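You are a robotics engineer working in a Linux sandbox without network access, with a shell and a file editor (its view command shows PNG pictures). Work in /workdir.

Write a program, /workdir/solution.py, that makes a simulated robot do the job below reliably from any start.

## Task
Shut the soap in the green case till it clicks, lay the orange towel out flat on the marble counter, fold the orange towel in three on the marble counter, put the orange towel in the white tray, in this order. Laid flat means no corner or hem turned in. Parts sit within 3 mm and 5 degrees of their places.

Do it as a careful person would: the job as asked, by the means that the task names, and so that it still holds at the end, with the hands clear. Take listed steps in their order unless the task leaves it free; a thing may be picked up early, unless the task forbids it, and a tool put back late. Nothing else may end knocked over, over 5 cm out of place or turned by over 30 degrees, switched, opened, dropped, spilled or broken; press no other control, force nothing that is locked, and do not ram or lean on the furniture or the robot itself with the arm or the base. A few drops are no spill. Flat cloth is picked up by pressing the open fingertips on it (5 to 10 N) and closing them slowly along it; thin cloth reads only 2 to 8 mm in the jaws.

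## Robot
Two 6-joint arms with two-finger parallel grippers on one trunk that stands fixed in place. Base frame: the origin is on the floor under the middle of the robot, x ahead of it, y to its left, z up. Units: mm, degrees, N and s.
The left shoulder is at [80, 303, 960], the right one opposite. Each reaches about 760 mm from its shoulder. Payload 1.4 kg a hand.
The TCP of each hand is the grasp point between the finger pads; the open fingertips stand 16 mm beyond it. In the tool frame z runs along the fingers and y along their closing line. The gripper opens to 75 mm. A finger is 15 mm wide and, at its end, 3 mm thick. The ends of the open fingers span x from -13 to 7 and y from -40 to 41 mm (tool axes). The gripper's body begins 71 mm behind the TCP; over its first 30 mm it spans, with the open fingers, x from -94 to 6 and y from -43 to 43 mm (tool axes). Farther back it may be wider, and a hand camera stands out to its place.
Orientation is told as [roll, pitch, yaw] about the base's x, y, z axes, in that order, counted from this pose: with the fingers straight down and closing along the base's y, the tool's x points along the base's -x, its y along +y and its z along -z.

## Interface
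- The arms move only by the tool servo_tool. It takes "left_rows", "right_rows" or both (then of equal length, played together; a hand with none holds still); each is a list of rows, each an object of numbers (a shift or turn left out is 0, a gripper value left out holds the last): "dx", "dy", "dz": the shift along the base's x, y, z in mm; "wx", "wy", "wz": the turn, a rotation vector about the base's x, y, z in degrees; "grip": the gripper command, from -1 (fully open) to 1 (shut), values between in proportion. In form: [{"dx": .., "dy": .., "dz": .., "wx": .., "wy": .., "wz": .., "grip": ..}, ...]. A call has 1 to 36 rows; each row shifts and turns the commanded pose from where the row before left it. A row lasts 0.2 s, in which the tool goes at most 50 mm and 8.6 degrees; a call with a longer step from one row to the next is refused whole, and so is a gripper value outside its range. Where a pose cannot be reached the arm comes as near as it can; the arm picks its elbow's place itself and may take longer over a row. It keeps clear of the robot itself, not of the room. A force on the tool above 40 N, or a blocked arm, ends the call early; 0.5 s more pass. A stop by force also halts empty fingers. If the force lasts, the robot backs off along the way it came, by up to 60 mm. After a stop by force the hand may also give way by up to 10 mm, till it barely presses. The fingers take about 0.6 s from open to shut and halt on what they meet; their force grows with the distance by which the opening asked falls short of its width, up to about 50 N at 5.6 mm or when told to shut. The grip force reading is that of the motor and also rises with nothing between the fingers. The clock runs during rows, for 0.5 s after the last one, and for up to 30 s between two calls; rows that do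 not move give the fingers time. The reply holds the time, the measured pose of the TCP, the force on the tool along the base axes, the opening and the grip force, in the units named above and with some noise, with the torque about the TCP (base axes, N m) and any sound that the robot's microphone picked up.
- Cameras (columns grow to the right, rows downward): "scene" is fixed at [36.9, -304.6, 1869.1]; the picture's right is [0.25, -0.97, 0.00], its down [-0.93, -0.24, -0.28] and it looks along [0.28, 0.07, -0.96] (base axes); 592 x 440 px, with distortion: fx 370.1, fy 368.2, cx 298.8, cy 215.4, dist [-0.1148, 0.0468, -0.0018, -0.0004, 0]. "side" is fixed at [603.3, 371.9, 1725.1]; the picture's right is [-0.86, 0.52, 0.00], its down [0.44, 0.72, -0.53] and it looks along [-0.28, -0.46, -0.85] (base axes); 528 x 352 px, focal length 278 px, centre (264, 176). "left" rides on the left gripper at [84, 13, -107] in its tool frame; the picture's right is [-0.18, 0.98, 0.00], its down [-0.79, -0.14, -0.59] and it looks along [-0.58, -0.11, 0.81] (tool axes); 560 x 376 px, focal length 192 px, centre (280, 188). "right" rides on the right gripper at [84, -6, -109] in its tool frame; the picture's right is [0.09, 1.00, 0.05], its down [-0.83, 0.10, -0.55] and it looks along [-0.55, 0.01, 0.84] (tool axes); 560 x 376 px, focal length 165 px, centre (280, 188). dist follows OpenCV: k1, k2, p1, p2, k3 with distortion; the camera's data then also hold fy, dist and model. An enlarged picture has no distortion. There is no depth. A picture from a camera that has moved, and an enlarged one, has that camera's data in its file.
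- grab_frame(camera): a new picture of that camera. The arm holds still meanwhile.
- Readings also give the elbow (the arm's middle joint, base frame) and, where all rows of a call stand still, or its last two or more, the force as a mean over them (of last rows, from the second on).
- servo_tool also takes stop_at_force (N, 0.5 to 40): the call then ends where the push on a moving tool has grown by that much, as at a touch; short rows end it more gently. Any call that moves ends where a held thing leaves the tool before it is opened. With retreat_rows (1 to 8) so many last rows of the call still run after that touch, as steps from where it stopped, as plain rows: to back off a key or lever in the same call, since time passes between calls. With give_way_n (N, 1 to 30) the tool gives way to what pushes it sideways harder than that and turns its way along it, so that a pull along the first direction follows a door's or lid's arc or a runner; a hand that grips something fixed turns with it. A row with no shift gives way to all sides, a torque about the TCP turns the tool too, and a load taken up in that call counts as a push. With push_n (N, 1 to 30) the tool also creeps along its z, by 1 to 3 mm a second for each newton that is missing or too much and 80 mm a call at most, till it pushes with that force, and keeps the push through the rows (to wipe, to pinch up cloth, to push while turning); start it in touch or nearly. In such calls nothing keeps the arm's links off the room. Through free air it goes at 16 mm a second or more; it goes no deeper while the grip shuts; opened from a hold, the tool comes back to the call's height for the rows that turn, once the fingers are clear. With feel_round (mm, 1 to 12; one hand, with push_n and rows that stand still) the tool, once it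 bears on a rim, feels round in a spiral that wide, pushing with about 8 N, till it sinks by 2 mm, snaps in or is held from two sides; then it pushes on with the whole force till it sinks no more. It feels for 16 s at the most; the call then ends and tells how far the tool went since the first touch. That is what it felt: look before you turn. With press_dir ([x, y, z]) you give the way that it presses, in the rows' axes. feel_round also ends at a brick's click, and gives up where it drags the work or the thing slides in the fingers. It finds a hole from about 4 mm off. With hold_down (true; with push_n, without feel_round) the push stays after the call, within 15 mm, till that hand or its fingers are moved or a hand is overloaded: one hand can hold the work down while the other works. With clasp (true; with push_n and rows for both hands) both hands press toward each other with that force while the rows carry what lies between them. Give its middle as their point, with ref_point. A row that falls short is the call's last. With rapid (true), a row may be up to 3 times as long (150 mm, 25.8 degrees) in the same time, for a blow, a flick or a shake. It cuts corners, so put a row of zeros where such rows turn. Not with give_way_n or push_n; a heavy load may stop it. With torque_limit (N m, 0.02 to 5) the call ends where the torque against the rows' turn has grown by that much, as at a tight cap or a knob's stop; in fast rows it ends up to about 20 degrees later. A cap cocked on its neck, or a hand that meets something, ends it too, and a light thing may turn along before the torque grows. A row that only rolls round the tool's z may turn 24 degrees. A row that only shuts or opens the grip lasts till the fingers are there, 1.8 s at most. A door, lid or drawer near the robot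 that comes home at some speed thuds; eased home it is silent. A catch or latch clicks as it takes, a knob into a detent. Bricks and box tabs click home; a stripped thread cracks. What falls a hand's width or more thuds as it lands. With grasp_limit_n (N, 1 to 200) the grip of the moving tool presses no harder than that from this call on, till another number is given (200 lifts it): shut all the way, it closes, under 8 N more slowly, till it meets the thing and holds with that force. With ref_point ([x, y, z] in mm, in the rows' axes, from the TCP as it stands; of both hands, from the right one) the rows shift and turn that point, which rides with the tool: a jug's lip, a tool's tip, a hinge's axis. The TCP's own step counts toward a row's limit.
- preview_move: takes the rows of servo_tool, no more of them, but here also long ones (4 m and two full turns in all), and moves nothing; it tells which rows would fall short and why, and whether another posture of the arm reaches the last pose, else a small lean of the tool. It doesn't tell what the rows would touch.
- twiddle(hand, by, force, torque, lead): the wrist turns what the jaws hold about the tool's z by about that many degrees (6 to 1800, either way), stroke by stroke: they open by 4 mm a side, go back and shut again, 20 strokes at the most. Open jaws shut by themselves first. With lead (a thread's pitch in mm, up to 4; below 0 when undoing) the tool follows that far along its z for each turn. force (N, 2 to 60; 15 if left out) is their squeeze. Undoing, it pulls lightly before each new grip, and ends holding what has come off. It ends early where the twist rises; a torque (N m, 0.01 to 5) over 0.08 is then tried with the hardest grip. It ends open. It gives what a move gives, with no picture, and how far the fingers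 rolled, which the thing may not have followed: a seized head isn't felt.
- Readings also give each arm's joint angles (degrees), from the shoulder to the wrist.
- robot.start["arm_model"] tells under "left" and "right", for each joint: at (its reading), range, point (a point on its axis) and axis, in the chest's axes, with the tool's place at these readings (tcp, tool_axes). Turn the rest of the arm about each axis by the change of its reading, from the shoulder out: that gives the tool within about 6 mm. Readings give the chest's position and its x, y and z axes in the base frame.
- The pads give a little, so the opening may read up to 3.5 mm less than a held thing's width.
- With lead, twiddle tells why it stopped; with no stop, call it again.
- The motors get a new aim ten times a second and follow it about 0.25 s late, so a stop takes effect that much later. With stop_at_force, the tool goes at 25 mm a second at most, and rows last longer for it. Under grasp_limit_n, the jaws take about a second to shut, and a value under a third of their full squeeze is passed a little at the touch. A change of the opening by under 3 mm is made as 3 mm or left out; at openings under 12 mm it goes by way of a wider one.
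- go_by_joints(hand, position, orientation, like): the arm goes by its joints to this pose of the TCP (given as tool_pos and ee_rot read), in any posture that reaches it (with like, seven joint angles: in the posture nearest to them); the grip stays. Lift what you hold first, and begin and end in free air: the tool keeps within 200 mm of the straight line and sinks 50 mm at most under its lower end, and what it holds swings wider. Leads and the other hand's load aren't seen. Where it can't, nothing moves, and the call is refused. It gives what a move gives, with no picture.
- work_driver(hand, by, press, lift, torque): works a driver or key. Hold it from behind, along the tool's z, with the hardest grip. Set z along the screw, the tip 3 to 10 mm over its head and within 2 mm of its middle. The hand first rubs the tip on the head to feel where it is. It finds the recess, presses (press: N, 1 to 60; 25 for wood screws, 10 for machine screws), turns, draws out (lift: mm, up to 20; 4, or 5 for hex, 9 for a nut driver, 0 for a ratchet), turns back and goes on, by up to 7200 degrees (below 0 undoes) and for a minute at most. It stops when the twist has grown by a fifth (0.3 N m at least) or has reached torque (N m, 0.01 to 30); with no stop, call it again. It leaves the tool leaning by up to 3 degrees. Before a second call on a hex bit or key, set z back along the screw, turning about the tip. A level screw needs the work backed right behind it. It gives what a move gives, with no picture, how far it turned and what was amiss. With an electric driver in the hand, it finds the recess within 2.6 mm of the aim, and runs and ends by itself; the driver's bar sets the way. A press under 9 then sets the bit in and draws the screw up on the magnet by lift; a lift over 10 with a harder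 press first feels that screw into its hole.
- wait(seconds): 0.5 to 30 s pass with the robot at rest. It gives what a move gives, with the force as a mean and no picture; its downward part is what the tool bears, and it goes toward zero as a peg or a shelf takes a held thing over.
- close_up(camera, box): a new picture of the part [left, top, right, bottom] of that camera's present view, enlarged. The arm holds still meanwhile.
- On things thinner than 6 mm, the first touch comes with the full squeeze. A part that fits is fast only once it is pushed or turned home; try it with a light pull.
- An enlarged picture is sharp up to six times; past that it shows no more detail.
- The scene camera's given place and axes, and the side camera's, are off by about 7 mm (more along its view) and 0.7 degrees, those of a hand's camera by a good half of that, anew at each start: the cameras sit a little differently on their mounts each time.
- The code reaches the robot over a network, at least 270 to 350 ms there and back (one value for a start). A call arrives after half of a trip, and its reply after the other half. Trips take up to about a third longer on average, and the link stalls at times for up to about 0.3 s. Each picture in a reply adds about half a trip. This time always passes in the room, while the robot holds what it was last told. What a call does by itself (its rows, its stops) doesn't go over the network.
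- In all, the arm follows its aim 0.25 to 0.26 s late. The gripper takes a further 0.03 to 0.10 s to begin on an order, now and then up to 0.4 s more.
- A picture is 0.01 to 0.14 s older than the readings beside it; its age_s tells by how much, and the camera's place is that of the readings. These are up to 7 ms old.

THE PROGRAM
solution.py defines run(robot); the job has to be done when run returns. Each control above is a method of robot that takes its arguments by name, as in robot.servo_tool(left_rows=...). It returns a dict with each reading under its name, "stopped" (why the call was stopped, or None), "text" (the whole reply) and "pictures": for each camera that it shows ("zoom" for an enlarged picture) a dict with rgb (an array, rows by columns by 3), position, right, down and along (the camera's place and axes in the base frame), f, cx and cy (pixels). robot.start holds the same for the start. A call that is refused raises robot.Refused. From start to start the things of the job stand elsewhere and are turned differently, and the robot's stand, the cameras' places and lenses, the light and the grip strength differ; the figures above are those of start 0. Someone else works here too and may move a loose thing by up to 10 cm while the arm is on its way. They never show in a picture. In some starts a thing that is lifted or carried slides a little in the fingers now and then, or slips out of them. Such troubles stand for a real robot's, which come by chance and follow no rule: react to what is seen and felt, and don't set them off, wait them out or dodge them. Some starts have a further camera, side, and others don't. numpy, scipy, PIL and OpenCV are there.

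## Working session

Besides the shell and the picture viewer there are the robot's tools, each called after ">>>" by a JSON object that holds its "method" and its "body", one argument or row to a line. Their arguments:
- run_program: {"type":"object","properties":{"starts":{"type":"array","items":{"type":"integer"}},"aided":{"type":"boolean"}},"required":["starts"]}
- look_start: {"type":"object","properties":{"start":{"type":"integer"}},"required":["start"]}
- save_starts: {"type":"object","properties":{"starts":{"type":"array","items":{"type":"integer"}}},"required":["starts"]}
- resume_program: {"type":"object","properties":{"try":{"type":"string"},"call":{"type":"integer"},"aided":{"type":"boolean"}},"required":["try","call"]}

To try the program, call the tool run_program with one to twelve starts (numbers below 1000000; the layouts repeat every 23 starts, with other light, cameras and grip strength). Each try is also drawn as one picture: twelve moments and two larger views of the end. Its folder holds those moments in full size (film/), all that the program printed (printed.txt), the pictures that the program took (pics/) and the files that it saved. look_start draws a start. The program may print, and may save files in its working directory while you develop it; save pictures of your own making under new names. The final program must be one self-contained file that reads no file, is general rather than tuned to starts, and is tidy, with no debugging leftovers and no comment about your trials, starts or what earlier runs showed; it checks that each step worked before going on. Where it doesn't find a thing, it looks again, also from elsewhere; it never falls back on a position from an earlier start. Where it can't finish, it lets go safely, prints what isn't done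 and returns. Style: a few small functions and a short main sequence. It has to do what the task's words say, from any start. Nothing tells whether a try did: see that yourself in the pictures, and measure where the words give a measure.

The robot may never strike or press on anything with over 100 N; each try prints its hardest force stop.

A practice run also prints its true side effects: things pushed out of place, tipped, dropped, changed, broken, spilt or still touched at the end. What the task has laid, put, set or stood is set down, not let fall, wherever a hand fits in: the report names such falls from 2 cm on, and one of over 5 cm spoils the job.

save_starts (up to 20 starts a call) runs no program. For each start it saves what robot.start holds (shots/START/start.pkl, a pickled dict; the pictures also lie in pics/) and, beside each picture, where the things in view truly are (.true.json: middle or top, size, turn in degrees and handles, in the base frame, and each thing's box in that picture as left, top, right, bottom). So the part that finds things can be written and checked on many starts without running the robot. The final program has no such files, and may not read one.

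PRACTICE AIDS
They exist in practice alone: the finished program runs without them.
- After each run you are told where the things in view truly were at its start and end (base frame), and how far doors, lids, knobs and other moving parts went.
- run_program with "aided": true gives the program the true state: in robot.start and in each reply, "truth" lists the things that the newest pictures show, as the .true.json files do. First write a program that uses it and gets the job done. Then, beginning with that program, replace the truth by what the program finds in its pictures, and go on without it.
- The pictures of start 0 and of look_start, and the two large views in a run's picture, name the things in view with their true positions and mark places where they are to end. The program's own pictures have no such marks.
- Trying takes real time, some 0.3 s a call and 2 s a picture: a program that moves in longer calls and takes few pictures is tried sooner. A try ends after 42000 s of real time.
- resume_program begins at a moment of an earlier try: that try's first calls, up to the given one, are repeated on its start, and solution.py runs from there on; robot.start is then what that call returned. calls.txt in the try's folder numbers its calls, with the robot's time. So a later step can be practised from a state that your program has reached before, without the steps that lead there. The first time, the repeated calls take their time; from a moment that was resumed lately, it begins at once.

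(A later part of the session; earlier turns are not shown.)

```bash
cd /workdir && cat src/f_soap.py && cat dev/harness.py dev/hooks.py dev/dg.sh
```

```text
from e_fold import *


# ---------------------------------------------------------------- the soap and its case

Shape = namedtuple("Shape", "size radius profile")           # the profile lists heights and insets of the wall
Part = namedtuple("Part", "shape foot axes")                 # its x axis runs along its length
SOAP = Shape((62, 36, 22), 5, ((0, 2), (2, 0), (20, 0), (22, 2)))
CASE = Shape((84, 56, 18), 8, ((0, 4), (1.2, 1.2), (4, 0), (11, 0), (18, 3.5)))
LID = Shape((84, 56, 20), 8, ((0, 2), (3, 0), (16, 0), (18.8, 1.2), (20, 4)))


def surface(shape):
    """Points on the rounded corners of a shape, counted from the middle of its foot."""
    ways = np.array([toward(quarter + angle) for quarter in range(0, 360, 90) for angle in (1, 30, 60, 89)])
    centres = np.sign(ways) * (np.array(shape.size) / 2 - shape.radius)
    return np.concatenate([centres + (shape.radius - inset) * ways + height * UP for height, inset in shape.profile])


def placed(part, points=None):
    """Points given in the part's own axes, or else its surface, in the base frame."""
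    return part.foot + (surface(part.shape) if points is None else points) @ part.axes.T


def contour(camera, part):
    """Points of the part, in its own axes, along its outline in a picture; and the outward normals there."""
    points = surface(part.shape)
    pixels = project(camera, placed(part))
    hull = cv2.convexHull(np.float32(pixels), returnPoints=False)[:, 0]
    hull = np.r_[hull, hull[0]]
    sides = np.diff(pixels[hull], axis=0)
    run = np.r_[0, np.cumsum(np.linalg.norm(sides, axis=1))]
    marks = (np.arange(150) + 0.5) / 150 * run[-1]
    normals = (sides[:, ::-1] * [1, -1] / np.diff(run)[:, None])[np.searchsorted(run, marks) - 1]
    return np.column_stack([np.interp(marks, run, values) for values in points[hull].T]), normals


def edge_strength(tones, pixels, normals, sigma):
    """How surely, from 0 to 1, the tones drop at these pixels along the normals."""
    smooth = blur(tones, sigma)
    steps = (sample(smooth, pixels - sigma * normals) - sample(smooth, pixels + sigma * normals)).clip(0).sum(-1)
    return steps / (steps + 0.05)


def refine(camera, guess):
    """The part moved till its outline fits the picture, and the share of that outline that shows."""
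    red, green, blue = np.moveaxis(np.log(camera["rgb"] + 6.0), -1, 0)
    tones = np.dstack([green, -green, red - blue, blue - red] if guess.shape is SOAP else [(green - red) / 5] * 2)
    scale = camera["f"] / ((guess.foot - camera["position"]) @ camera["along"])

    def moved(change):
        return guess._replace(foot=guess.foot + change[:3], axes=rot(change[3:]) @ guess.axes)

    def misses(change):
        return np.sum((project(camera, placed(moved(change), points)) - edges) * normals, 1) / scale

    (points, normals), shifts = contour(camera, guess), np.mgrid[-24:25:2, -24:25:2, -10:11:5].reshape(3, -1).T
    strengths = edge_strength(tones, project(camera, placed(guess, points) + shifts[:, None]), normals, 0.9 * scale)
    change = np.r_[shifts[strengths.mean(1).argmax()], 0.0, 0.0, 0.0]
    for search in (7, 5, 3, 2):
        (points, normals), offsets = contour(camera, moved(change)), np.arange(-search, search, 0.1)[:, None]
        pixels = project(camera, placed(moved(change), points)) + scale * offsets[:, None] * normals
        strengths = edge_strength(tones, pixels, normals, 1.3) * (1 - 0.02 * np.abs(offsets))
        edges, seen = pixels[strengths.argmax(0), np.arange(len(points))], strengths.max(0) > 0.25
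        change = optimize.least_squares(lambda c: np.r_[misses(c)[seen], search * c / [60, 60, 20, 6, 6, 30]], change,
                                        loss="cauchy", f_scale=search / 7).x
    DBG("fit", camera, moved(change), points, normals, misses(change), seen, scale)
    return moved(change), np.mean(seen & (np.abs(misses(change)) < 0.8))


def find_parts(counter, view):
    """The soap, the case and the lid in a top view, with None for those that do not show."""
    bright, red, yellow = shades(view.rgb, view.seen)
    relief = blur(np.abs(blur(bright, 1) - blur(bright, 3)), 1)
    green, parts = view.seen & (red < -0.15) & (yellow > -0.05), {}
    cream = view.seen & (bright > -0.3) & (np.abs(red + yellow - 0.1) < 0.25) & (red > -0.1)
    fill, soap = cream * (counter.local(view.points)[..., 0] > 0) / (1 + (relief / 0.03)**2), False
    for shape in (SOAP, LID, LID):
        score, middle, yaw = find_oblong(view, fill, shape.size, np.arange(0, 180, 4))
        inside = np.all(np.abs((view.points - middle) @ rot(UP * yaw)) < np.array(shape.size) / 2, -1)
        DBG("say", "  |", "part", "%.3f" % score)
        if score < 0.026:
            fill = green
            continue
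        if shape is SOAP:
            soap = grown(inside, 3)
        else:
            green, shape = green & ~grown(inside, 2), CASE if relief[grown(inside, -5)].mean() > 0.018 else LID
        fill = ndimage.binary_fill_holes(green | soap & grown(green, 8))
        middle = middle + (middle - view.eye) * (-4 if shape is SOAP else 8) / (view.eye - middle)[2]
        parts.setdefault(shape, Part(shape, np.r_[middle[:2], counter.origin[2] + 4], rot(UP * yaw)))
    DBG("parts", counter, view, parts)
    return parts.get(SOAP), parts.get(CASE), parts.get(LID)


def turned(part, degrees):
    return part._replace(axes=part.axes @ rot(UP * degrees))


def raised(part, height):
    return part._replace(foot=part.foot + height * part.axes[:, 2])


def covers(part, points, margin):
    """For each point, whether it lies over the part's outline grown by this margin."""
    return np.all((np.abs((points - part.foot) @ part.axes) < np.array(part.shape.size) / 2 + margin)[..., :2], -1)


def reach_for(hand, part, hold):
    """The pose in which the hand has this hold on the part, and how far both must tilt outward for the reach."""
    for tilt in (0, 3, 6, 9):
        axes = rot(toward(heading(part.foot - hand.root) - 90) * tilt) @ part.axes
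        tip, axes = part.foot + axes @ hold[0], axes @ hold[1]
        if all(hand.slack(tip + rise * UP, axes) > 2 for rise in (-8, 40)):
            return tip, axes, tilt
    return tip, axes, np.inf


def plan_transfer(hands, part, place):
    """A hand and a hold with which it reaches both, and the two turned end for end to suit it; or None."""
    options = []
    for hand in hands:
        for lean in range(-15, 36, 5):
            hold = UP * ((15 if part.shape is SOAP else 8) + abs(lean) / 15), tool_axes(0, lean)
            tilts, turns = zip(*[min((reach_for(hand, turned(end, turn), hold)[2], turn) for turn in (0, 180))
                                 for end in (part, place)])
            options.append((sum(tilts) + abs(lean - 10) / 10, hand, hold, turned(part, turns[0]), turned(place, turns[1])))
    best = min(options, key=lambda option: option[0])
    DBG("say", "plan", best[0], best[1].side, rotvec(best[2][1] @ DOWN)[1].round())
    return best[1:] if best[0] < np.inf else None


def inspect(hand, part):
    """The part as the hand's camera shows it, or None if it is not about there."""
    tip, axes = hand.pose()
    camera = hand.picture((placed(part) - tip) @ axes, 30)
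    found, share = refine(camera, part)
    DBG("inspect", hand, part, found, share)
    return found if share > 0.65 and found.axes[:, 2] @ part.axes[:, 2] > 0.9 else None


def hover(hand, part, hold, height, back=0.0):
    """Brings the hand so far above its hold on the part, and so far aside toward its root."""
    tip, axes, _ = reach_for(hand, part, hold)
    tip = tip + height * UP - back * part.axes[:, 1] * np.sign(part.axes[:, 1] @ (tip - hand.root))
    return hand.move(tip, axes, 80)


def take(counter, hand, hold, part):
    """Grips the part across its width and lifts it; returns where it lay, or None if that did not work."""
    width, (tip, axes, _) = part.shape.size[1], reach_for(hand, part, hold)
    hand.play([grip_row(75)] + hand.travel(tip + 50 * UP, axes, 70))
    hand.sight(counter.view)
    part = inspect(hand, part)
    if part is None:
        return None
    part = part._replace(axes=rot(UP * heading(part.axes[:, 0])))
    hand.play([grip_row(width + 14)])
    for height in (20, 0):
        hover(hand, part, hold, height)
        hand.settle(1.8, 2)
    hand.play([grip_row(0)], grasp_limit_n=25)
    DBG("shut", hand)
    return part if abs(hand.width() - width) < 4 and hover(hand, part, hold, 42) else None


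def lower(counter, hand, hold, shape, case):
    """Lowers the part in the hand into or onto the case; returns the case as it was found, or None."""
    seat = 10 if shape is SOAP else 13
    if not hover(hand, raised(case, seat), hold, 32, 85):
        return None
    hand.sight(counter.view)
    tip, axes = hand.pose()
    case, held = inspect(hand, case), inspect(hand, Part(shape, tip - axes @ hold[1].T @ hold[0], axes @ hold[1].T))
    if case is None or held is None:
        return None
    hold = (tip - held.foot) @ held.axes, held.axes.T @ axes
    place = raised(case, 25 - hold[0][2] if shape is SOAP else seat)
    place = DBG("offset", place, shape)
    for height in (32, 18, 8):
        if not hover(hand, place, hold, height):
            return None
        hand.settle(0.4 + height / 10)
    DBG("true", hand, height)
    hover(hand, place, hold, 0 if shape is SOAP else -8)
    DBG("true", hand, "down")
    return case


def release(hand, opening):
    """Opens the fingers and draws them up."""
    hand.play([grip_row(opening)])
    hand.move(hand.goal[0] + 45 * UP, speed=100)
    DBG("true", hand, "free")


def press_home(hand, case):
    """Presses on the middle of the lid, harder and harder, until it clicks."""
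    top = raised(case, 32).foot
    hand.play([grip_row(20)] + hand.line(top + 15 * UP, speed=80) + hand.line(top, speed=40))
    for force in (6, 12, 18, 24, 30):
        if "snap" in hand.heard or not hand.play(hand.bear_down(force) + [{}]):
            break
        DBG("true", hand, force)
        DBG("joints", hand)
    hand.play(hand.bear_down(0) + [{}] + hand.line(top + 50 * UP, speed=100))
    DBG("true", hand, "end")
    return "snap" in hand.heard


def fit(counter, hands, part, case):
    """Puts the soap into the case, or the lid onto it; tells whether the case has clicked shut."""
    hand, hold, part, case = plan_transfer(hands, part, case)
    shape, hand.heard = part.shape, ""
    part = take(counter, hand, hold, part)
    case = part and lower(counter, hand, hold, shape, case)
    if part and not case and hand.width() > 30:
        hover(hand, part, hold, 42)
        hover(hand, part, hold, 0)
    release(hand, shape.size[1] + (4 if case and shape is SOAP else 14))
    return bool(case) and shape is LID and press_home(hand, case)


def uncover(counter, hands, lid, place):
    """Takes a lid that has not clicked off the case again."""
    plan = plan_transfer(hands, raised(lid, 14), place)
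    if plan:
        hand, hold, lid, place = plan
        if take(counter, hand, hold, lid) and hover(hand, place, hold, 42):
            hover(hand, place, hold, 0)
        release(hand, 70)


def make_room(counter, hands, part, case, others):
    """Slides a part aside if the fingers cannot get at this one or cannot reach it; tells whether it had to."""
    fingers = part.foot + np.outer([1, -1], part.axes[:, 1]) * (part.shape.size[1] / 2 + 4)
    close = [other for other in others if covers(other, fingers, 5).any() and not covers(other, part.foot, 0)]
    if not close and plan_transfer(hands, part, case):
        return False
    front, moved = sorted((part, close[0] if close else case), key=lambda each: counter.local(each.foot)[0])
    shift = 15 * unit(moved.foot - front.foot) if close else counter.axes @ [-50, 0, 0]
    if not close and covers(front, np.r_[placed(moved), [moved.foot]] + shift, 10).any():
        shift = counter.axes @ [-10, -60, 0]
    if counter.local(moved.foot + shift)[0] < 45:
        raise Failed("there is no room to get at the soap and its case")
    slide(counter, hands, raised(moved, 14).foot, shift, 0)
    return True


def shut_soap(counter, hands):
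    """Puts the soap into its case and presses the lid on until it clicks."""
    lid_place = None
    for _ in range(14):
        park(hands)
        for view in counter.views(hands, counter.at(190, counter.span[1] + 50, 25), 230):
            soap, case, lid = find_parts(counter, view)
            covered = lid and lid_place and (case is None or covers(case, lid.foot, 0))
            if covered or soap and case and lid:
                break
        else:
            raise Failed("the soap, its case or its lid is not in sight")
        if covered:
            uncover(counter, hands, lid, lid_place)
            continue
        inside = covers(case, placed(soap), -1).all()
        part, others = (lid, [case]) if inside else (soap, [case, lid])
        if not make_room(counter, hands, part, case, others):
            lid_place = lid if inside else None
            if fit(counter, hands, part, case):
                return
    raise Failed("the lid does not click shut")
import sys; sys.path[:0]=['/workdir/dev','/workdir/src']
from f_soap import *
from hooks import wrap
def setup(robot):
    H=L,R=Hand(robot,'left'),Hand(robot,'right');together(H,[[grip_row(75)]]*2);park(H)
    C=Counter(robot);C.look()
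    ys=C.span[1]-45
    if robot.start['time_s']>5:
        import pickle,dbg
        C.span,C.middle,C.far,C.things,C.origin,C.yaw,C.axes,hs=pickle.load(open('/workdir/dev/cal%d.pkl'%dbg.startno(),'rb'))
        for h,x in zip(H,hs): h.error,h.doubt,h.mount=x;h.resync()
        C.look()
        return C,H
    for h,y in((L,ys-50),(R,ys-240)):
        p=C.at(70,y,70);h.play(h.travel(p,h.leaning(p,tool_axes(C.yaw-20)),60));print(h.find_fingertips(),h.mount);h.sight(C.view)
        park([h])
    import pickle,dbg
    pickle.dump((C.span,C.middle,C.far,C.things,C.origin,C.yaw,C.axes,[(h.error,h.doubt,h.mount) for h in H]),open('cal.pkl','wb'))
    return C,H
@wrap
def run(robot):
    C,H=setup(robot);shut_soap(C,H)
import numpy as np,pickle,sys,traceback
import dbg
S={'n':0}
def DBG(what,*a):
    if what=='variant': return dbg.startno()%2
    if what=='press':
        h,tip=a;p,R=h.pose();print('  pinch',h.side,'at',S['C'].local(tip)[:2].round(),'yaw',round((h.yaw()+180)%360-180),'lean',round(np.degrees(np.arccos(-h.goal[1][2,2]*.99999))),'err',p-tip,h.reply[h.side+'_contact_force'][2],end=' ')
        if S.get('oc') is not None: d=np.linalg.norm((S['oc']-tip)[:,:2],axis=1);print('c%d %.0f'%(d.argmin(),d.min()),end=' ')
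        dbg.hsnap(h,'press '+h.side)
    if what=='where':
        t=dbg.things(S['robot'].grab_frame(camera='scene')).get('orange towel');C=S['C']
        print('   tip',C.local(a[0].pose()[0]).astype(int),*(C.local(np.array(t['own_corners'])).astype(int) if t else []))
    if what=='say': print(*a)
    if what=='stopped' and len(a)>1: open('short.txt','a').write(a[0]['text']+repr(a[1])+'\n')
    if what=='stopped': print('stopped:',(a[0]['stopped'] or '')[:75],[l for l in a[0]['text'].split('\n') if 'out of reach' in l])
    if what=='shut': print('w',a[0].width())
    if what=='snap': print();dbg.snap(S['robot'],*a)
    if what=='look':
        C,cs=a[:2];S['C']=C;v=C.view;t=dbg.things(S['robot'].grab_frame(camera='scene')).get('orange towel');S['n']+=1
        dbg.draw(v,'look %s'%(t and t['lies_open']),cs,*a[2:]);S['oc']=t and np.array(t['own_corners'])
        print('LOOK d%d'%dbg._n[0],v.towel.sum(),*([t['lies_open'],t['top_z'],C.local(S['oc']).astype(int).tolist()] if t else []))
        S.setdefault('open',[]).append(t and t['lies_open']);S['t']=t
        pickle.dump((v.rgb.astype('u1'),v.origin,C.origin,C.yaw,t),open('look%02d.pkl'%S['n'],'wb'))
def wrap(fn):
    def run(robot):
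        S['robot']=robot;out=sys.stdout;sys.stdout=open('log.txt','w',buffering=1);msg=''
        if robot.start['time_s']>1:
            st=dict(robot.wait(seconds=.5));st['pictures']={c:robot.grab_frame(camera=c)['pictures'][c] for c in ('scene','left','right','side')};robot.start=st
        try: fn(robot)
        except Exception as e: traceback.print_exc(file=sys.stdout);msg=repr(e)
        sys.stdout=out;print(S.get('open'),S.get('say',''),msg)
    return run
_DBG=DBG
def DBG(what,*a):
    if what=='fit':
        import cv2
        from b_see import project
        cam,part,pts,nrm,miss,seen,scale=a;px=project(cam,part.foot+pts@part.axes.T);im=cam['rgb'].copy()
        for p,s,m in zip(px,seen,miss): cv2.circle(im,tuple((p*16).astype(int)),8,(255,255,0) if s and abs(m)<1 else (255,0,0),-1,cv2.LINE_AA,4)
        S['cam']=cam;S['fit']=im;S['miss']=miss[seen];S['box']=np.r_[px.min(0),px.max(0)].astype(int)
        return
    if what=='parts':
        C,v,parts=a;S['C']=C;T=dbg.things(S['robot'].grab_frame(camera='scene'));S['n']+=1
        import cv2;from f_soap import surface
        pickle.dump((v.rgb.astype('u1'),v.origin,C.origin,C.yaw,T),open('parts%02d.pkl'%S['n'],'wb'))
        import copy;v=copy.copy(v);v.rgb=v.rgb.copy()
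        for p in parts.values(): cv2.polylines(v.rgb,[cv2.convexHull(v.pixel(p.foot+surface(p.shape)@p.axes.T).round().astype('i4'))],True,{22:(255,0,0),18:(0,0,255),20:(255,0,255)}[p.shape.size[2]],1)
        dbg.draw(v,'parts');return
    if what=='inspect':
        import cv2;from a_arm import rotvec
        h,p,q,sh=a;print('  inspect',{22:'soap',18:'case',20:'lid'}.get(p.shape.size[2]),q.foot-p.foot,rotvec(q.axes@p.axes.T),round(sh,2));dbg._n[0]+=1;cv2.imwrite('d%02d.png'%dbg._n[0],S['fit'][...,::-1])
        pickle.dump((S['cam'],h.pose(),p.shape.size,p.foot,p.axes),open('fit%02d.pkl'%dbg._n[0],'wb'));return
    if what=='joints':
        from a_arm import arm_joints,rotvec
        h=a[0];q=arm_joints(*h.reading());p,R=h.forward(q);W=np.r_[h.reply[h.side+'_contact_force'],h.reply[h.side+'_torque']]
        tau=np.array([np.r_[(h.forward(q+d)[0]-p)*.0573,rotvec(h.forward(q+d)[1]@R.T)]@W for d in np.eye(6)]);print('  dq',q-arm_joints(*h.sent),'tau',tau);return
    if what=='offset': return a[0]._replace(foot=a[0].foot+a[0].axes@S.get('offset',[0,0,0])) if a[1].size[2]==20 else a[0]
    if what=='true':
        from a_arm import rot,UP,wrapped
        h=a[0];r=S['robot'].grab_frame(camera=h.side);T=dbg.things(r);c=T.get('green soap case') or S.get('case');S['case']=c
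        print('  ',a[1],'err',h.pose()[0]-h.goal[0],'F',h.reply[h.side+'_contact_force'],dbg.extra(h.reply) or '',end=' ')
        for n in('small soap cake','soap case lid'):
            t=T.get(n)
            if t and c and np.linalg.norm(np.subtract(t['centre'],c['centre'])[:2])<40: print(n[-4:],np.subtract(t['centre'],c['centre'])@rot(UP*(c['yaw']+90)),wrapped(t['yaw']-c['yaw'],180),t['tilt'],end=' ')
        print('case',c and (c['centre'],c['tilt']));return
    return _DBG(what,*a)
#!/bin/bash
# digest: dg.sh RUN [starts]   (env: X = extra grep -v pattern, N = max lines per start)
for d in /workdir/runs/$1_start${2:-*}; do echo "== ${d##*/}"; grep -vE "^  sight|^$|^True|^  File|^    |^Traceback${X:+|$X}" $d/log.txt | awk '/^  \|/{printf "%s:%s ",$2,$3;next}{print}' | uniq | sed -E 's/ +/ /g; s/\.0\b//g; s/\[ /[/g; s/\. / /g; s/,//g' | cut -c1-${W:-170} | head -${N:-32}; done
```

```bash
cd /workdir && cat src/d_towel.py src/e_fold.py
```

```text
from c_counter import *


# ---------------------------------------------------------------- the towel

Corner = namedtuple("Corner", "flaw place inward angle")
Oblong = namedtuple("Oblong", "middle yaw deep wide gap")
Pinch = namedtuple("Pinch", "flaw hand corner tip yaw lean opening turn")


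def cloth_corners(view):
    """The corners of the towel's outline, the cleanest right angles first."""
    edge = ndimage.gaussian_filter1d(outline(view.towel), 1.0, axis=0, mode="wrap")
    run = np.r_[0, np.cumsum(np.linalg.norm(np.diff(edge, axis=0), axis=1))]
    edge = view.place(np.column_stack([np.interp(np.arange(0, run[-1], 1 / view.step), run, c) for c in edge.T]))
    chord = np.linalg.norm(np.roll(edge, 14, 0) - np.roll(edge, -14, 0), axis=1)
    creases = ndimage.gaussian_gradient_magnitude(np.log(view.rgb[..., 1] + 6), 1.5)
    inner, corners = grown(view.towel, -5), []
    for i in np.flatnonzero((chord < 25) & (chord == ndimage.minimum_filter1d(chord, 21, mode="wrap"))):
        legs = [edge[(i + way * np.arange(3, 26)) % len(edge)] for way in (1, -1)]
        ways = [unit(leg[-6:].mean(0) - leg[:6].mean(0)) for leg in legs]
        inward = unit(ways[0] + ways[1])
        near = inner & (np.linalg.norm(view.points - edge[i] - 25 * inward, axis=-1) < 20)
        if view.towel[np.linalg.norm(view.points - edge[i] - 8 * inward, axis=-1) < 2].sum() < 5 or near.sum() < 100:
            continue
        bow = sum(np.std(np.cross(leg - leg[0], way)[:, 2]) for leg, way in zip(legs, ways))
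        angle = np.degrees(np.arccos(ways[0] @ ways[1]))
        flaw = abs(angle - 90) / 20 + bow / 1.5 + np.percentile(creases[near], 95) / 0.06
        corners.append(Corner(flaw, edge[i], heading(inward), angle))
    return sorted(corners, key=lambda corner: corner.flaw)


def towel_end(view, start):
    """The end of the towel that lies farthest from start, as a Corner."""
    points = view.points[view.towel]
    place = points[np.argmax(np.linalg.norm(points - start, axis=1))]
    near = points[np.linalg.norm(points - place, axis=1) < 55]
    return Corner(1.5, place, heading(near.mean(0) - place), 360 * len(near) * view.step**2 / (np.pi * 55**2))


def hidden_hem(view, start, end):
    """The share of the best nearly straight line between two corners along which no hem shows."""
    along, across = np.meshgrid(np.linspace(0.04, 0.96, 70), np.arange(-50.0, 51), indexing="ij")
    places = start + along[..., None] * (end - start) + across[..., None] * unit(np.cross(UP, end - start))
    tones = sample(blur(np.log(view.rgb[..., 1] + 6), 0.8), view.pixel(places))
    costs = np.clip(1.3 - np.abs(np.gradient(tones, axis=1)) / 0.04, 0, 1)
    costs[[0, -1]] += np.maximum(np.abs(across[0]) - 14, 0)
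    total, bend = costs[0], 0.04 * np.subtract.outer(across[0], across[0])**2
    for cost in costs[1:]:
        total = cost + (total + bend).min(1)
    return total.min() / len(costs)


def crowding(counter, tip, yaw, lean):
    """Whether the fingers, or the camera of a leaning hand, would come down on another thing."""
    ahead, aside, _ = ((counter.things - counter.local(tip)) @ rot(UP * (yaw - counter.yaw))).T
    return np.any((np.abs(aside) < 44) & (ahead < 45 - lean / 2) & (ahead > (-170 if lean > 25 else -15)))


def least_lean(counter, hand, tip, yaw):
    """How far a hand turned to this yaw has to lean to set both fingertips down at tip; None if it cannot."""
    for lean in range(0, 41, 5):
        if min(hand.slack(tip + UP * rise, tool_axes(yaw, lean)) for rise in (-10, 60)) > 2:
            return None if crowding(counter, tip, yaw, lean) else lean
    return None


def plan_pinch(counter, hand, corner, turn, goal):
    """The best Pinch at a corner that leaves the wrist room to turn it so far on the way to goal, or None."""
    tip, pointed, options = corner.place + 33 * toward(corner.inward), corner.angle < 75, []
    for yaw in heading(tip - hand.root) + np.arange(-110, 111, 10):
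        lean, facing = least_lean(counter, hand, tip, yaw), np.cos(np.radians(yaw - corner.inward))
        if lean is not None:
            flaw = (1 - facing**2) * (4.0 if pointed else 1.5) + 0.3 * max(facing, 0) + lean / 40
            flaw += max(abs(yaw + turn - heading(goal - hand.root)) - 105, 0) / 40
            options.append(Pinch(flaw, hand, corner, tip, yaw, lean, 64 if pointed else 56, turn))
    return min(options, key=lambda option: option.flaw, default=None)


def press(counter, hand, tip, axes, opening):
    """Sets the open fingertips down on the cloth."""
    rows = hand.travel(tip + 60 * UP, axes, 70)
    hand.play([rows[0] | grip_row(opening)] + rows[1:])
    hand.sight(counter.view)
    hand.move(tip + 25 * UP, axes, 100)
    hand.settle(2.5, 2)
    hand.move(tip - 2 * UP, speed=50)
    DBG("press", hand, tip)


def pinch(counter, plan):
    """Presses the open fingertips on the cloth and shuts them along it; tells whether they hold it."""
    hand = plan.hand
    press(counter, hand, plan.tip, tool_axes(plan.yaw, plan.lean), plan.opening)
    if not hand.play([grip_row(plan.opening * share) for share in (0.75, 0.5, 0.25, 0)], grasp_limit_n=200):
        hand.play([grip_row(0)])
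    DBG("shut", hand)
    return hand.width() > 2.4


def carry_rows(hand, tips, yaw):
    """Rows through these places of the fingertips, turning to upright at this yaw on the way."""
    start = hand.goal[1]
    tilt = unit(np.cross(-UP, start[:, 2])) * np.degrees(np.arccos(min(-start[2, 2], 1)))
    first = hand.aim[0] + wrapped(heading((rot(-tilt) @ start)[:, 1]) - 90 - hand.aim[0])
    reach = heading(tips[-1] - hand.root)
    last = reach + np.clip((first if yaw is None else yaw) - reach, -112, 112)
    return hand.through([hand.joints(tip, hand.leaning(tip, rot(tilt * (1 - s)) @ tool_axes(first + (last - first) * s)))
                         for tip, s in zip(tips, np.arange(1, len(tips) + 1) / len(tips))])


def carry(hands, *stations, yaws=None, speed=150.0):
    """Moves the fingertips of these hands in step through stations, each of which has a place for every hand."""
    rows = [[] for _ in hands]
    for tips in stations:
        count = 1 + int(max(np.linalg.norm(tip - hand.goal[0]) for hand, tip in zip(hands, tips)) / (0.2 * speed))
        for hand, tip, yaw, own in zip(hands, tips, yaws or [None, None], rows):
            own += carry_rows(hand, np.linspace(hand.goal[0], tip, max(count, 18 if yaws else 1) + 1)[1:], yaw)
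    return together(hands, rows)


def let_go(hands):
    together(hands, [[grip_row(58)]] * len(hands))
    carry(hands, [hand.goal[0] + 90 * UP for hand in hands])


def put_down(counter, hands):
    """Lowers whatever the hands still hold onto the clear stretch, and lets go."""
    for hand in sorted(hands, key=lambda hand: 1 < hand.width() < 20):
        depth, side, height = counter.local(hand.goal[0])
        if 1 < hand.width() < 20 and height > 40:
            side = np.clip(side, counter.span[1] - 450, counter.span[1] - 150)
            carry([hand], [counter.at(110, side, height)])
            carry([hand], [counter.at(110, side + np.sign(hand.root[1]) * 80, 20)])
        let_go([hand])
        park([hand])


def trail(counter, hand):
    """The way along which this hand can trail the hanging towel onto the counter, or None."""
    high = counter.span[1]
    for back in (540, 500, 460, 420):
        way = [counter.at(100, high - back, 450), counter.at(100, high - back + 100, 370), counter.at(100, high - 150, 45),
               counter.at(100, high - 65, 20)]
        if all(hand.slack(tip, hand.leaning(tip, tool_axes(heading(tip - hand.root)))) > 0 for tip in way):
            return way if np.linalg.norm((way[-1] - hand.root)[:2]) < 660 else None
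    return None


def draw_out(counter, plan):
    """Lifts the towel by one corner and trails it along the counter; returns where that corner is put down."""
    hand, way, yaw = plan.hand, trail(counter, plan.hand), plan.yaw + plan.turn
    if pinch(counter, plan) and carry([hand], [plan.tip + 150 * UP]) and carry([hand], way[:1], yaws=[yaw]):
        DBG("snap", "hang", way[0] - 220 * UP)
        if carry([hand], way[1:2], way[2:3], speed=240) and carry([hand], way[3:], yaws=[yaw - 90]):
            let_go([hand])
            return way[-1:]
    put_down(counter, [hand])
    return []


def stretch(counter, plans):
    """Lifts two pinched corners and parts them till the cloth between is taut; returns half their distance."""
    hands, yaws, least = [plan.hand for plan in plans], [plan.yaw + plan.turn for plan in plans], np.inf
    for half in np.arange(np.linalg.norm(plans[0].tip - plans[1].tip) / 2 - 20, 225, 8):
        if not carry(hands, [counter.at(100, counter.middle + side, 280) for side in (half, -half)], yaws=yaws):
            return None
        lag = 2 * half - np.linalg.norm(hands[0].pose()[0] - hands[1].pose()[0])
        least, yaws = min(least, lag), None
        DBG("say", "  |", round(2 * half), round(lag))
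        if lag > least + 12:
            return half - (lag - least - 5) / 2
    return half


def spread(counter, plans, toward_robot):
    """Stretches the towel between two corners and lays it down; returns where these are put down."""
    hands, far = [plan.hand for plan in plans], counter.far
    lifted = all(pinch(counter, plan) for plan in plans) and carry(hands, [hand.goal[0] + 100 * UP for hand in hands])
    half = lifted and stretch(counter, plans)
    if half:
        sides = min(counter.middle, counter.span[1] - 65 - half) + np.array([half, -half])
        roots = [counter.local(hand.root) for hand in hands]
        nearest = max(root[0] + np.sqrt(max(150**2 - (side - root[1])**2, 0)) for root, side in zip(roots, sides))
        farthest = [max(root[0] + np.sqrt(max(630**2 - (side - root[1])**2, 0)), 60) for root, side in zip(roots, sides)]
        if toward_robot:
            way, farthest = [(far - 5, 260), (far - 5, 225), (far - 65, 185), (far - 190, 50), (far - 220, 20)], [far, far]
        else:
            way = (max(nearest, -40), 250), (max(nearest, -40), 170), (far - 100, 50), (far - 30, 20)
        stations = [[counter.at(min(depth, limit), side, height) for side, limit in zip(sides, farthest)]
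                    for depth, height in way]
        DBG("snap", "hang", counter.at(100, sides.mean(), 130))
        if carry(hands, *stations[:2]) and carry(hands, *stations[2:], speed=200):
            carry(hands, [tip - 18 * UP for tip in stations[-1]], speed=60)
            let_go(hands)
            return stations[-1]
    put_down(counter, hands)
    return []


def lies_behind(left, right):
    """Whether the cloth runs away from the robot at the cleaner of these two corners."""
    return np.cross(right.place - left.place, toward(min(left, right, key=lambda corner: corner.flaw).inward))[2] > 0


def plan_pair(counter, hands, corners, inward):
    """Pinches for both hands at two corners that are to be turned till they point inward by this angle, or None."""
    plans = [plan_pinch(counter, hand, corner, wrapped(counter.yaw - sign * inward - corner.inward),
                        counter.at(100, counter.middle + sign * 165))
             for hand, corner, sign in zip(hands, corners, (1, -1))]
    return plans if all(plans) else None


def hem_pair(counter, hands, corners):
    """Pinches at the two ends of a long hem that lies free, or None."""
    options = []
    for left in corners:
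        for right in corners:
            way, flaws = right.place - left.place, sorted([left.flaw, right.flaw])
            if abs(np.linalg.norm(way) - LENGTH + 25) < 50 and way[1] < -150 and flaws[0] < 1.2 and flaws[1] < 1.6:
                hidden = hidden_hem(counter.view, left.place, right.place)
                DBG("say", "  pair", np.round([np.linalg.norm(way), 100 * hidden]))
                plans = hidden < 0.2 and plan_pair(counter, hands, (left, right), 45 if lies_behind(left, right) else 135)
                if plans:
                    options.append((sum(flaws) + 5 * hidden + 0.3 * (plans[0].flaw + plans[1].flaw), plans))
    return min(options, key=lambda option: option[0], default=(0, None))[1]


def rectangle(counter):
    """The Oblong that the towel's outline makes; its gap is how far the cloth stays from the worst corner."""
    view = counter.view
    points = view.points[view.towel]
    angle = counter.yaw + wrapped(cv2.minAreaRect(outline(view.towel))[2] - counter.yaw, 90)
    local = (points - points.mean(0)) @ rot(UP * angle)
    size = np.sqrt(12) * local.std(0)
    gap = max((size.sum() / 2 - (local @ [a, b, 0]).max()) / np.sqrt(2) for a in (1, -1) for b in (1, -1))
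    return Oblong(points.mean(0), angle, size[0], size[1], gap)


def slide(counter, hands, spot, shift, opening=75):
    """Presses on a thing at a spot and slides it over the counter."""
    hand = min(hands, key=lambda hand: max(np.linalg.norm(place - hand.root) for place in (spot, spot + shift)))
    outer = max(spot, spot + shift, key=lambda place: np.linalg.norm(place - hand.root))
    press(counter, hand, spot, hand.leaning(outer, tool_axes(heading(outer - hand.root) + (0 if opening else 90))), opening)
    hand.move(hand.goal[0] + shift + 5 * unit(shift), speed=60)
    carry([hand], [hand.goal[0] + 90 * UP])


def lay_out(counter, hands):
    """Works at the towel until it lies flat."""
    held, smoothed = [], False
    for _ in range(9):
        park(hands)
        corners, shape = cloth_corners(counter.look()), rectangle(counter)
        ends = [towel_end(counter.view, counter.at(100, counter.middle - 400))]
        ends.append(towel_end(counter.view, ends[0].place))
        for tip in held:
            for i in np.flatnonzero([np.linalg.norm(corner.place - tip) < 70 for corner in corners])[:1]:
                corners[i] = corners[i]._replace(flaw=min(corners[i].flaw, 1.5))
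        DBG("look", counter, corners)
        DBG("say", "  rect", counter.local(shape.middle), np.array(shape[1:]))
        if _ == 8:
            raise Failed("the towel does not lie flat")
        if shape.gap < 14 and shape.deep > WIDTH - 35 and shape.wide > LENGTH - 20:
            lack = counter.far - counter.local(shape.middle)[0] - shape.deep / 2
            if lack > 12 and not smoothed:
                away, smoothed = toward(shape.yaw), True
                slide(counter, hands, shape.middle + (shape.deep / 2 - 25) * away, lack * away)
                continue
            if shape.deep * shape.wide > 0.97 * LENGTH * WIDTH:
                return
        smoothed = False
        pair = hem_pair(counter, hands, corners)
        if pair:
            held = spread(counter, pair, lies_behind(*[plan.corner for plan in pair]))
            continue
        pair = len(held) == 1 and np.linalg.norm(ends[0].place - ends[1].place) > 350 and plan_pair(counter, hands, ends, 90)
        if pair:
            held = spread(counter, pair, False)
            continue
        if len(held) == 1:
            corners.append(ends[1]._replace(flaw=0))
        plans = [plan_pinch(counter, hand, corner, wrapped(counter.yaw - corner.inward) + lap, trail(counter, hand)[0])
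                 for hand in hands if trail(counter, hand) for corner in corners for lap in (-360, 0, 360)
                 if all(np.linalg.norm(corner.place - tip) > 70 for tip in held)]
        plan = min(filter(None, plans), key=lambda plan: plan.corner.flaw + 0.4 * plan.flaw)
        held = draw_out(counter, plan)
from d_towel import *


def turn_over(counter, hands, spot, goal):
    """Pinches the cloth between a spot and the hem behind it, and lays that spot face down at goal."""
    hand = min(hands, key=lambda hand: max(np.linalg.norm(place - hand.root) for place in (spot, goal)))
    way, radius = toward(heading(goal - spot)), np.linalg.norm(goal - spot) / 2
    yaw = counter.yaw + wrapped(heading(way) + 90 - counter.yaw, 180)
    lean = least_lean(counter, hand, spot - 22 * way, yaw)
    press(counter, hand, spot - 22 * way, tool_axes(yaw, lean), 46)
    rows = hand.line(spot - 2 * UP, speed=20)
    hand.play([row | grip_row(width) for row, width in zip(rows, np.linspace(40, 0, len(rows)))] + [grip_row(0)])
    DBG("shut", hand)
    DBG("where", hand)
    postures = []
    for share in np.arange(1, 21) / 20:
        tip = spot + share * (goal - spot) + 0.65 * radius * np.sin(np.pi * share) * UP
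        axes = rot(np.cross(UP, way) * 55 * share) @ tool_axes(yaw, lean)
        postures.append(hand.joints(tip, hand.leaning(tip, axes)))
    for part in np.split(np.array(postures), 4):
        hand.play(hand.through(part))
        DBG("where", hand)
    DBG("snap", "fold", goal, 200)
    hand.play([grip_row(36)])
    DBG("where", hand)
    hand.move(hand.goal[0] + 40 * way + 40 * UP, speed=100)
    carry([hand], [hand.goal[0] + 50 * UP])
    return True


def farthest(view, direction):
    points = view.points[view.towel]
    return points[np.argmax(points @ direction)]


def fold(counter, hands):
    for turn, bare, height in ((-90, LENGTH / 3 + 17, 35), (90, 4, 45)):
        shape = rectangle(counter)
        way, away = toward(shape.yaw + turn), toward(shape.yaw)
        corner = shape.middle - shape.wide / 2 * way - shape.deep / 2 * away
        turn_over(counter, hands, corner + 40 * way + 15 * away, corner + (shape.wide - bare - 50) * way + 5 * away + height * UP)
        park(hands)
        view = counter.look()
        DBG("look", counter, [])
        near, far = farthest(view, way - away), farthest(view, way + away)
        way, away = toward(heading(far - near) + turn), unit(far - near)
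        loose = towel_end(view, far + 2000 * way)
        turn_over(counter, hands, loose.place + 42 * toward(loose.inward), far - (bare + 42) * way - 26 * away + height * UP)
        park(hands)
        counter.look()
        DBG("look", counter, [])
        DBG("say", "  rect", counter.local(rectangle(counter).middle), np.array(rectangle(counter)[1:]))


# ---------------------------------------------------------------- the tray

TRAY = np.array([305.0, 205.0, 25.0])


def find_tray(counter):
    """The middle of the tray's floor and the heading of its long side: a plain white oblong with a sharp rim."""
    view = TopView(counter.at(190, counter.span[1] + 270, TRAY[2]), 400, 2.0)
    view.add(counter.robot.grab_frame(camera="scene")["pictures"]["scene"])
    bright, red, yellow = shades(view.rgb, view.seen & (counter.local(view.points)[..., 0] > 0))
    warm = red + yellow
    veined = blur(np.abs(blur(warm, 1) - blur(warm, 4)), 2)
    plain = (view.seen & (bright > -0.4) & (warm > -0.25)) * np.clip(0.5 - 10 * warm, 0, 1) / (1 + (veined / 0.008)**2)
    grid, (long, short), options = np.mgrid[-290:290:2, -290:290:2, :1][..., 0], (TRAY[:2] / 4).astype(int), []
    for yaw in counter.yaw + np.arange(-30.0, 31):
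        places = view.points.mean((0, 1)) + np.moveaxis(grid, 0, -1) @ rot(-UP * yaw)
        pixels, rims = view.pixel(places), []
        for axis, half, length in ((0, long, 2 * short), (1, short, 2 * long)):
            steps = [np.gradient(sample(tone, pixels), axis=axis).clip(-0.03, 0.03) for tone in (bright, warm)]
            line = blur(sum(np.abs(ndimage.uniform_filter1d(step, length - 24, 1 - axis)) for step in steps), 1)
            rims += [np.roll(line, half, axis), np.roll(line, -half, axis)]
        inside = ndimage.uniform_filter(sample(plain, pixels), (2 * long - 12, 2 * short - 12), mode="constant")
        scores = np.mean(np.sqrt(rims), 0)**2 * inside
        options.append((scores.max(), yaw, places.reshape(-1, 3)[scores.argmax()]))
    score, yaw, middle = max(options, key=lambda option: option[0])
    DBG("say", "tray", middle, yaw, score)
    return (middle - (TRAY[2] - 4) * UP, yaw) if score > 0.012 else None


def put_in_tray(counter, hands):
    shape, (goal, goal_yaw) = rectangle(counter), find_tray(counter)
    hand, tip, away = hands[0], shape.middle - 72 * toward(shape.yaw) + 6 * UP, toward(goal_yaw)
    lean = least_lean(counter, hand, tip, shape.yaw - 90)
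    pinch(counter, Pinch(0, hand, None, tip, shape.yaw - 90, lean, 70, 0))
    carry([hand], [tip + 50 * away + 110 * UP], [tip + 90 * away + 260 * UP])
    DBG("snap", "up", tip + 130 * UP, 200)
    DBG("where", hand)
    carry([hand], [goal + 20 * away + 260 * UP], yaws=[goal_yaw - 90])
    carry([hand], [goal + 90 * away + 195 * UP], speed=80)
    DBG("where", hand)
    carry([hand], [goal + 50 * away + 150 * UP], [goal - 30 * away + 80 * UP], speed=120)
    DBG("snap", "down", goal, 200)
    DBG("where", hand)
    carry([hand], [goal - 50 * away + 30 * UP], [goal - 50 * away + 16 * UP], speed=60)
    DBG("where", hand)
    hand.play([grip_row(75)])
    carry([hand], [hand.goal[0] + 90 * UP - 20 * away])
    park(hands)
    DBG("snap", "end", goal, 200)
    DBG("where", hand)
```

```bash
cd /workdir && cat dev/dbg.py dev/t18.py dev/t19.py dev/t21.py dev/mont.py dev/pick.py dev/looks.py; ls runs | tail -8; nproc; df -h . | tail -1
```

```text
import numpy as np,cv2,pickle,time
from geo import project
np.set_printoptions(suppress=True,linewidth=200,precision=1)
def things(r):
    T={}
    for t in r.get('truth',[]): T[t['name']+('T' if 'top' in t else '')]=t
    return T
def zoom(robot,P,mm,cam='scene',cams=None):
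    c=(cams or robot.start['pictures'])[cam];u,v=project(c,P);h=mm*c['f']/np.linalg.norm(c['position']-P)
    H,W=c['rgb'].shape[:2]
    return robot.close_up(camera=cam,box=[float(max(0,u-h)),float(max(0,v-h)),float(min(W,u+h)),float(min(H,v+h))])
def extra(r): return {k:v for k,v in r.items() if not k.startswith(('left','right','chest','stopped')) and k not in('text','truth','pictures','time_s','arm_model') and v}
def log(a,tag=''):
    p,R=a.pose()
    print(tag,'t',a.reply['time_s'],'goal',a.goal[0],'err',p-a.goal[0],'F',a.reply.get(a.side+'_mean force',a.reply[a.side+'_contact_force']),'w',a.width(),extra(a.reply) or '')
def tw(r):
    t=things(r).get('orange towel')
    if t: print('   towel',np.array(t['own_corners']).astype(int).tolist(),t['lies_open'],t['top_z'])
    return t
import os
def startno(): return int(os.getcwd().split('start')[-1].split('_')[0])
class CF:
    def __init__(s,T):
        s.o=np.array(T['marble counterT']['top']);s.yaw=T['marble counterT']['yaw']+90;a=np.radians(s.yaw);s.R=np.array([[np.cos(a),-np.sin(a),0],[np.sin(a),np.cos(a),0],[0,0,1]])
    def __call__(s,x,y,z=0): return s.o+s.R@[x,y,z]
    def inv(s,p): return (np.array(p)-s.o)@s.R
_n=[0]
def draw(view,tag,corners=(),poly=None):
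    im=view.rgb.astype('u1').copy()
    if getattr(view,'towel',None) is not None:
        cs,_=cv2.findContours(view.towel.astype('u1'),cv2.RETR_EXTERNAL,cv2.CHAIN_APPROX_NONE)
    if poly is not None: cv2.polylines(im,[view.pixel(poly).round().astype('i4')],True,(0,120,0),1)
    im=np.ascontiguousarray(im.transpose(1,0,2)[::-1,::-1]);H,W=im.shape[:2]
    for c in corners:
        x,y=view.pixel(c[1]);p=(int(W-1-y),int(H-1-x));cv2.circle(im,p,4,(0,0,255),1);cv2.putText(im,'%.1f'%c[0],(p[0]+5,p[1]-5),0,.5,(0,0,255),1)
    cv2.putText(im,f'{startno()} {tag}',(5,20),0,.7,(0,0,0),2)
    _n[0]+=1;cv2.imwrite(f'd{_n[0]:02d}.png',im[...,::-1])
def snap(robot,tag,P=None,mm=330):
    cam='side' if 'side' in robot.start['pictures'] else 'scene'
    r=zoom(robot,P,mm,cam);im=r['pictures']['zoom']['rgb'].copy();cv2.putText(im,f'{startno()} {tag}',(5,20),0,.7,(0,0,0),2)
    _n[0]+=1;cv2.imwrite(f'd{_n[0]:02d}.png',im[...,::-1]);return r
def hsnap(h,tag,m=60):
    im=h.picture(np.array([[0,-30.,0],[0,30,0]]),m)['rgb'].copy();cv2.putText(im,f'{startno()} {tag}',(5,40),0,.7,(0,0,0),2)
    _n[0]+=1;cv2.imwrite(f'd{_n[0]:02d}.png',im[...,::-1])
import sys,glob; sys.path[:0]=['/workdir/dev','/workdir/src']
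from f_soap import *
from geo import truth,load
import dbg
from multiprocessing import Pool
class Rb: start=load(0)
H=[Hand(Rb,'left'),Hand(Rb,'right')]
TT=[truth(s) for s in range(60)];N=('small soap cake','green soap case','soap case lid')
def parts(i,j):
    A,B=dbg.CF(TT[i]),dbg.CF(TT[j])
    return [Part(sh,A(*B.inv(TT[j][n]['centre']))-UP*sh.size[2]/2,rot(UP*(TT[j][n]['yaw']+90+A.yaw-B.yaw))) for n,sh in zip(N,(SOAP,CASE,LID))],A
def f(ij):
    try: (s,c,l),A=parts(*ij)
    except KeyError: return None
    out=''
    for k in range(9):
        pl=plan_transfer(H,l,c)
        if pl: return out+' %d %d'%(reach_for(pl[0],pl[2],pl[1])[2]>0,reach_for(pl[0],pl[3],pl[1])[2])
        m,o=sorted((l,c),key=lambda p:-A.inv(p.foot)[0]);sh=A.R@[-50,0,0];t='n'
        if covers(o,np.r_[placed(m),[m.foot]]+sh,10).any(): sh=A.R@[-10,-60,0];t='r'
        if A.inv(m.foot+sh)[0]<-112: return out+'FAIL'
        if m is l: l=l._replace(foot=l.foot+sh);out+=t
        else: c=c._replace(foot=c.foot+sh);out+=t.upper()
    return out+'FAIL'
import f_soap;f_soap.DBG=lambda *a:0
if __name__=='__main__':
    from collections import Counter as K
    rng=np.random.default_rng(0);ij=[(i,i) for i in range(60)]+rng.integers(0,60,(400,2)).tolist()
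    r=Pool(2).map(f,ij);print([x for x in r if x and x!=x.lower()])
import sys,glob; sys.path[:0]=['/workdir/dev','/workdir/src']
from f_soap import *
from geo import pic,load,truth
def scenes():
    out={s:load(s)['pictures']['scene'] for s in sorted(int(d.split('/')[-1]) for d in glob.glob('/workdir/shots/*'))}
    for f in sorted(glob.glob('/workdir/runs/0[1-9]*_start*/pics/00[234]_scene.png')):
        if int(f[14:17])>=14 and int(f[14:17]) not in(30,31,32,33,34,35): out[int(f.split('start')[1].split('/')[0])]=dict(pic(f),parked=1)
    return out
if __name__=='__main__':
  np.set_printoptions(precision=2);A={'towel':[],'board':[],'other':[]}
  for s,c in scenes().items():
    T=truth(s);v=TopView([500, 0, 765], (420, 1000), 3).add(c);o,y=front_edge(v);w=((v.points-o)@rot(UP*y))[...,0]>0
    b,red,yellow=shades(v.rgb,v.seen&w);marble=w&(b>-.5)&(abs(red+yellow)<.2)
    for k in blobs(grown(v.seen & w & (red > 0.12) & (yellow > 0.1)&(red+yellow>.45), -2), 333):
        p=v.points[k].mean(0);n=next((n for n,m in(('towel','orange towel'),('board','soap board')) if m in T and np.linalg.norm(p-T[m]['centre'])<110),'other')
        import dbg;q=dbg.CF(T).inv(p);n='board' if abs(q[1]+20)<70 and abs(q[0])<150 else n
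        A[n].append([k.sum()*.009,np.median(red[k]),np.median(yellow[k]),np.median((red+yellow)[k]),np.median(b[k]),marble[grown(k,10)&~grown(k,5)].mean()])
        if n=='other': print(s,q[:2].round(),np.array(A[n][-1]))
  for n,a in A.items(): print(n,len(a));a and print(np.percentile(a,[0,50,100],axis=0))
import sys,glob,pickle; sys.path[:0]=['/workdir/dev','/workdir/src']
from f_soap import *
import dbg,hooks
def lf(f):
    cam,pose,size,foot,axes=pickle.load(open(f,'rb'));return cam,Part({22:SOAP,18:CASE,20:LID}[size[2]],foot,axes)
if __name__=='__main__':
  ims=[]
  for f in sys.argv[1:]:
    cam,p=lf(f);q,sh=refine(cam,p);im=hooks.S['fit'];cv2.polylines(im,[project(cam,p.foot+contour(cam,p)[0]@p.axes.T).astype('i4')],True,(0,0,255));ims.append(cv2.resize(im,(im.shape[1]*280//im.shape[0],280)));print(f[5:],q.foot-p.foot,rotvec(q.axes@p.axes.T),round(sh,2))
  cv2.imwrite('/workdir/v/a.png',np.hstack(ims)[...,::-1])
import sys,glob,cv2,numpy as np
# usage: mont.py 'glob' cols width [indices]
f=sorted(glob.glob(sys.argv[1]));cols=int(sys.argv[2]);w=int(sys.argv[3])
if len(sys.argv)>4: f=eval('list(np.array(f)[%s])'%sys.argv[4])
ims=[]
h=None
for x in f:
    i=cv2.imread(x);h=h or int(w*i.shape[0]/i.shape[1]);s=min(w/i.shape[1],h/i.shape[0])
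    i=cv2.resize(i,None,fx=s,fy=s,interpolation=cv2.INTER_AREA if s<1 else cv2.INTER_CUBIC)[:h,:w];o=np.zeros((h,w,3),'u1');o[:i.shape[0],:i.shape[1]]=i
    p=x.split('/');n=[q for q in p if 'start' in q];cv2.putText(o,(n[0].split('start')[1]+' ' if n else '')+p[-1][:-4],(3,14),0,.5,(255,0,0),1);ims.append(o)
while len(ims)%cols: ims.append(ims[0]*0)
cv2.imwrite('/workdir/v/a.png',np.vstack([np.hstack(ims[i:i+cols]) for i in range(0,len(ims),cols)]));print(len(f))
import sys,cv2,numpy as np,glob
# pick.py height cols files...
h=int(sys.argv[1]);c=int(sys.argv[2]);ims=[cv2.imread(f) for a in sys.argv[3:] for f in sorted(glob.glob(a))];ims=[cv2.resize(i,(i.shape[1]*h//i.shape[0],h),interpolation=cv2.INTER_AREA) for i in ims]
rows=[np.hstack(ims[i:i+c]) for i in range(0,len(ims),c)];w=max(r.shape[1] for r in rows)
cv2.imwrite('/workdir/v/a.png',np.vstack([np.pad(r,((0,0),(0,w-r.shape[1]),(0,0))) for r in rows]))
import sys,glob,cv2,numpy as np,re
# looks.py RUN width : one row per start of the 'look' drawings
rows=[];w=int(sys.argv[2])
for d in sorted(glob.glob(f'/workdir/runs/{sys.argv[1]}_start*'),key=lambda s:int(s.split('start')[1])):
    if len(sys.argv)>3 and d.split('start')[1] not in sys.argv[3].split(','): continue
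    ims=[cv2.imread(f'{d}/d{int(n):02d}.png')[130:,40:800] for n in re.findall(r'LOOK d(\d+)',open(d+'/log.txt').read())]
    ims=[cv2.resize(i,(w,w*370//760),interpolation=cv2.INTER_AREA) for i in ims]
    if ims: cv2.putText(ims[0],d.split('start')[1],(3,18),0,.6,(255,0,0),2);rows.append(ims)
n=min(max(map(len,rows)),2000//w);out=[]
for r in rows:
    r=r+[r[0]*0]*(-len(r)%n);out+=[np.hstack(r[i:i+n]) for i in range(0,len(r),n)]
cv2.imwrite('/workdir/v/a.png',np.vstack(out))
038_start20
038_start5
039_start15
039_start22
039_start26
041_start22
041_start26
041_start27
2
/dev/vda        252G  4.5G   77G   6% /
```

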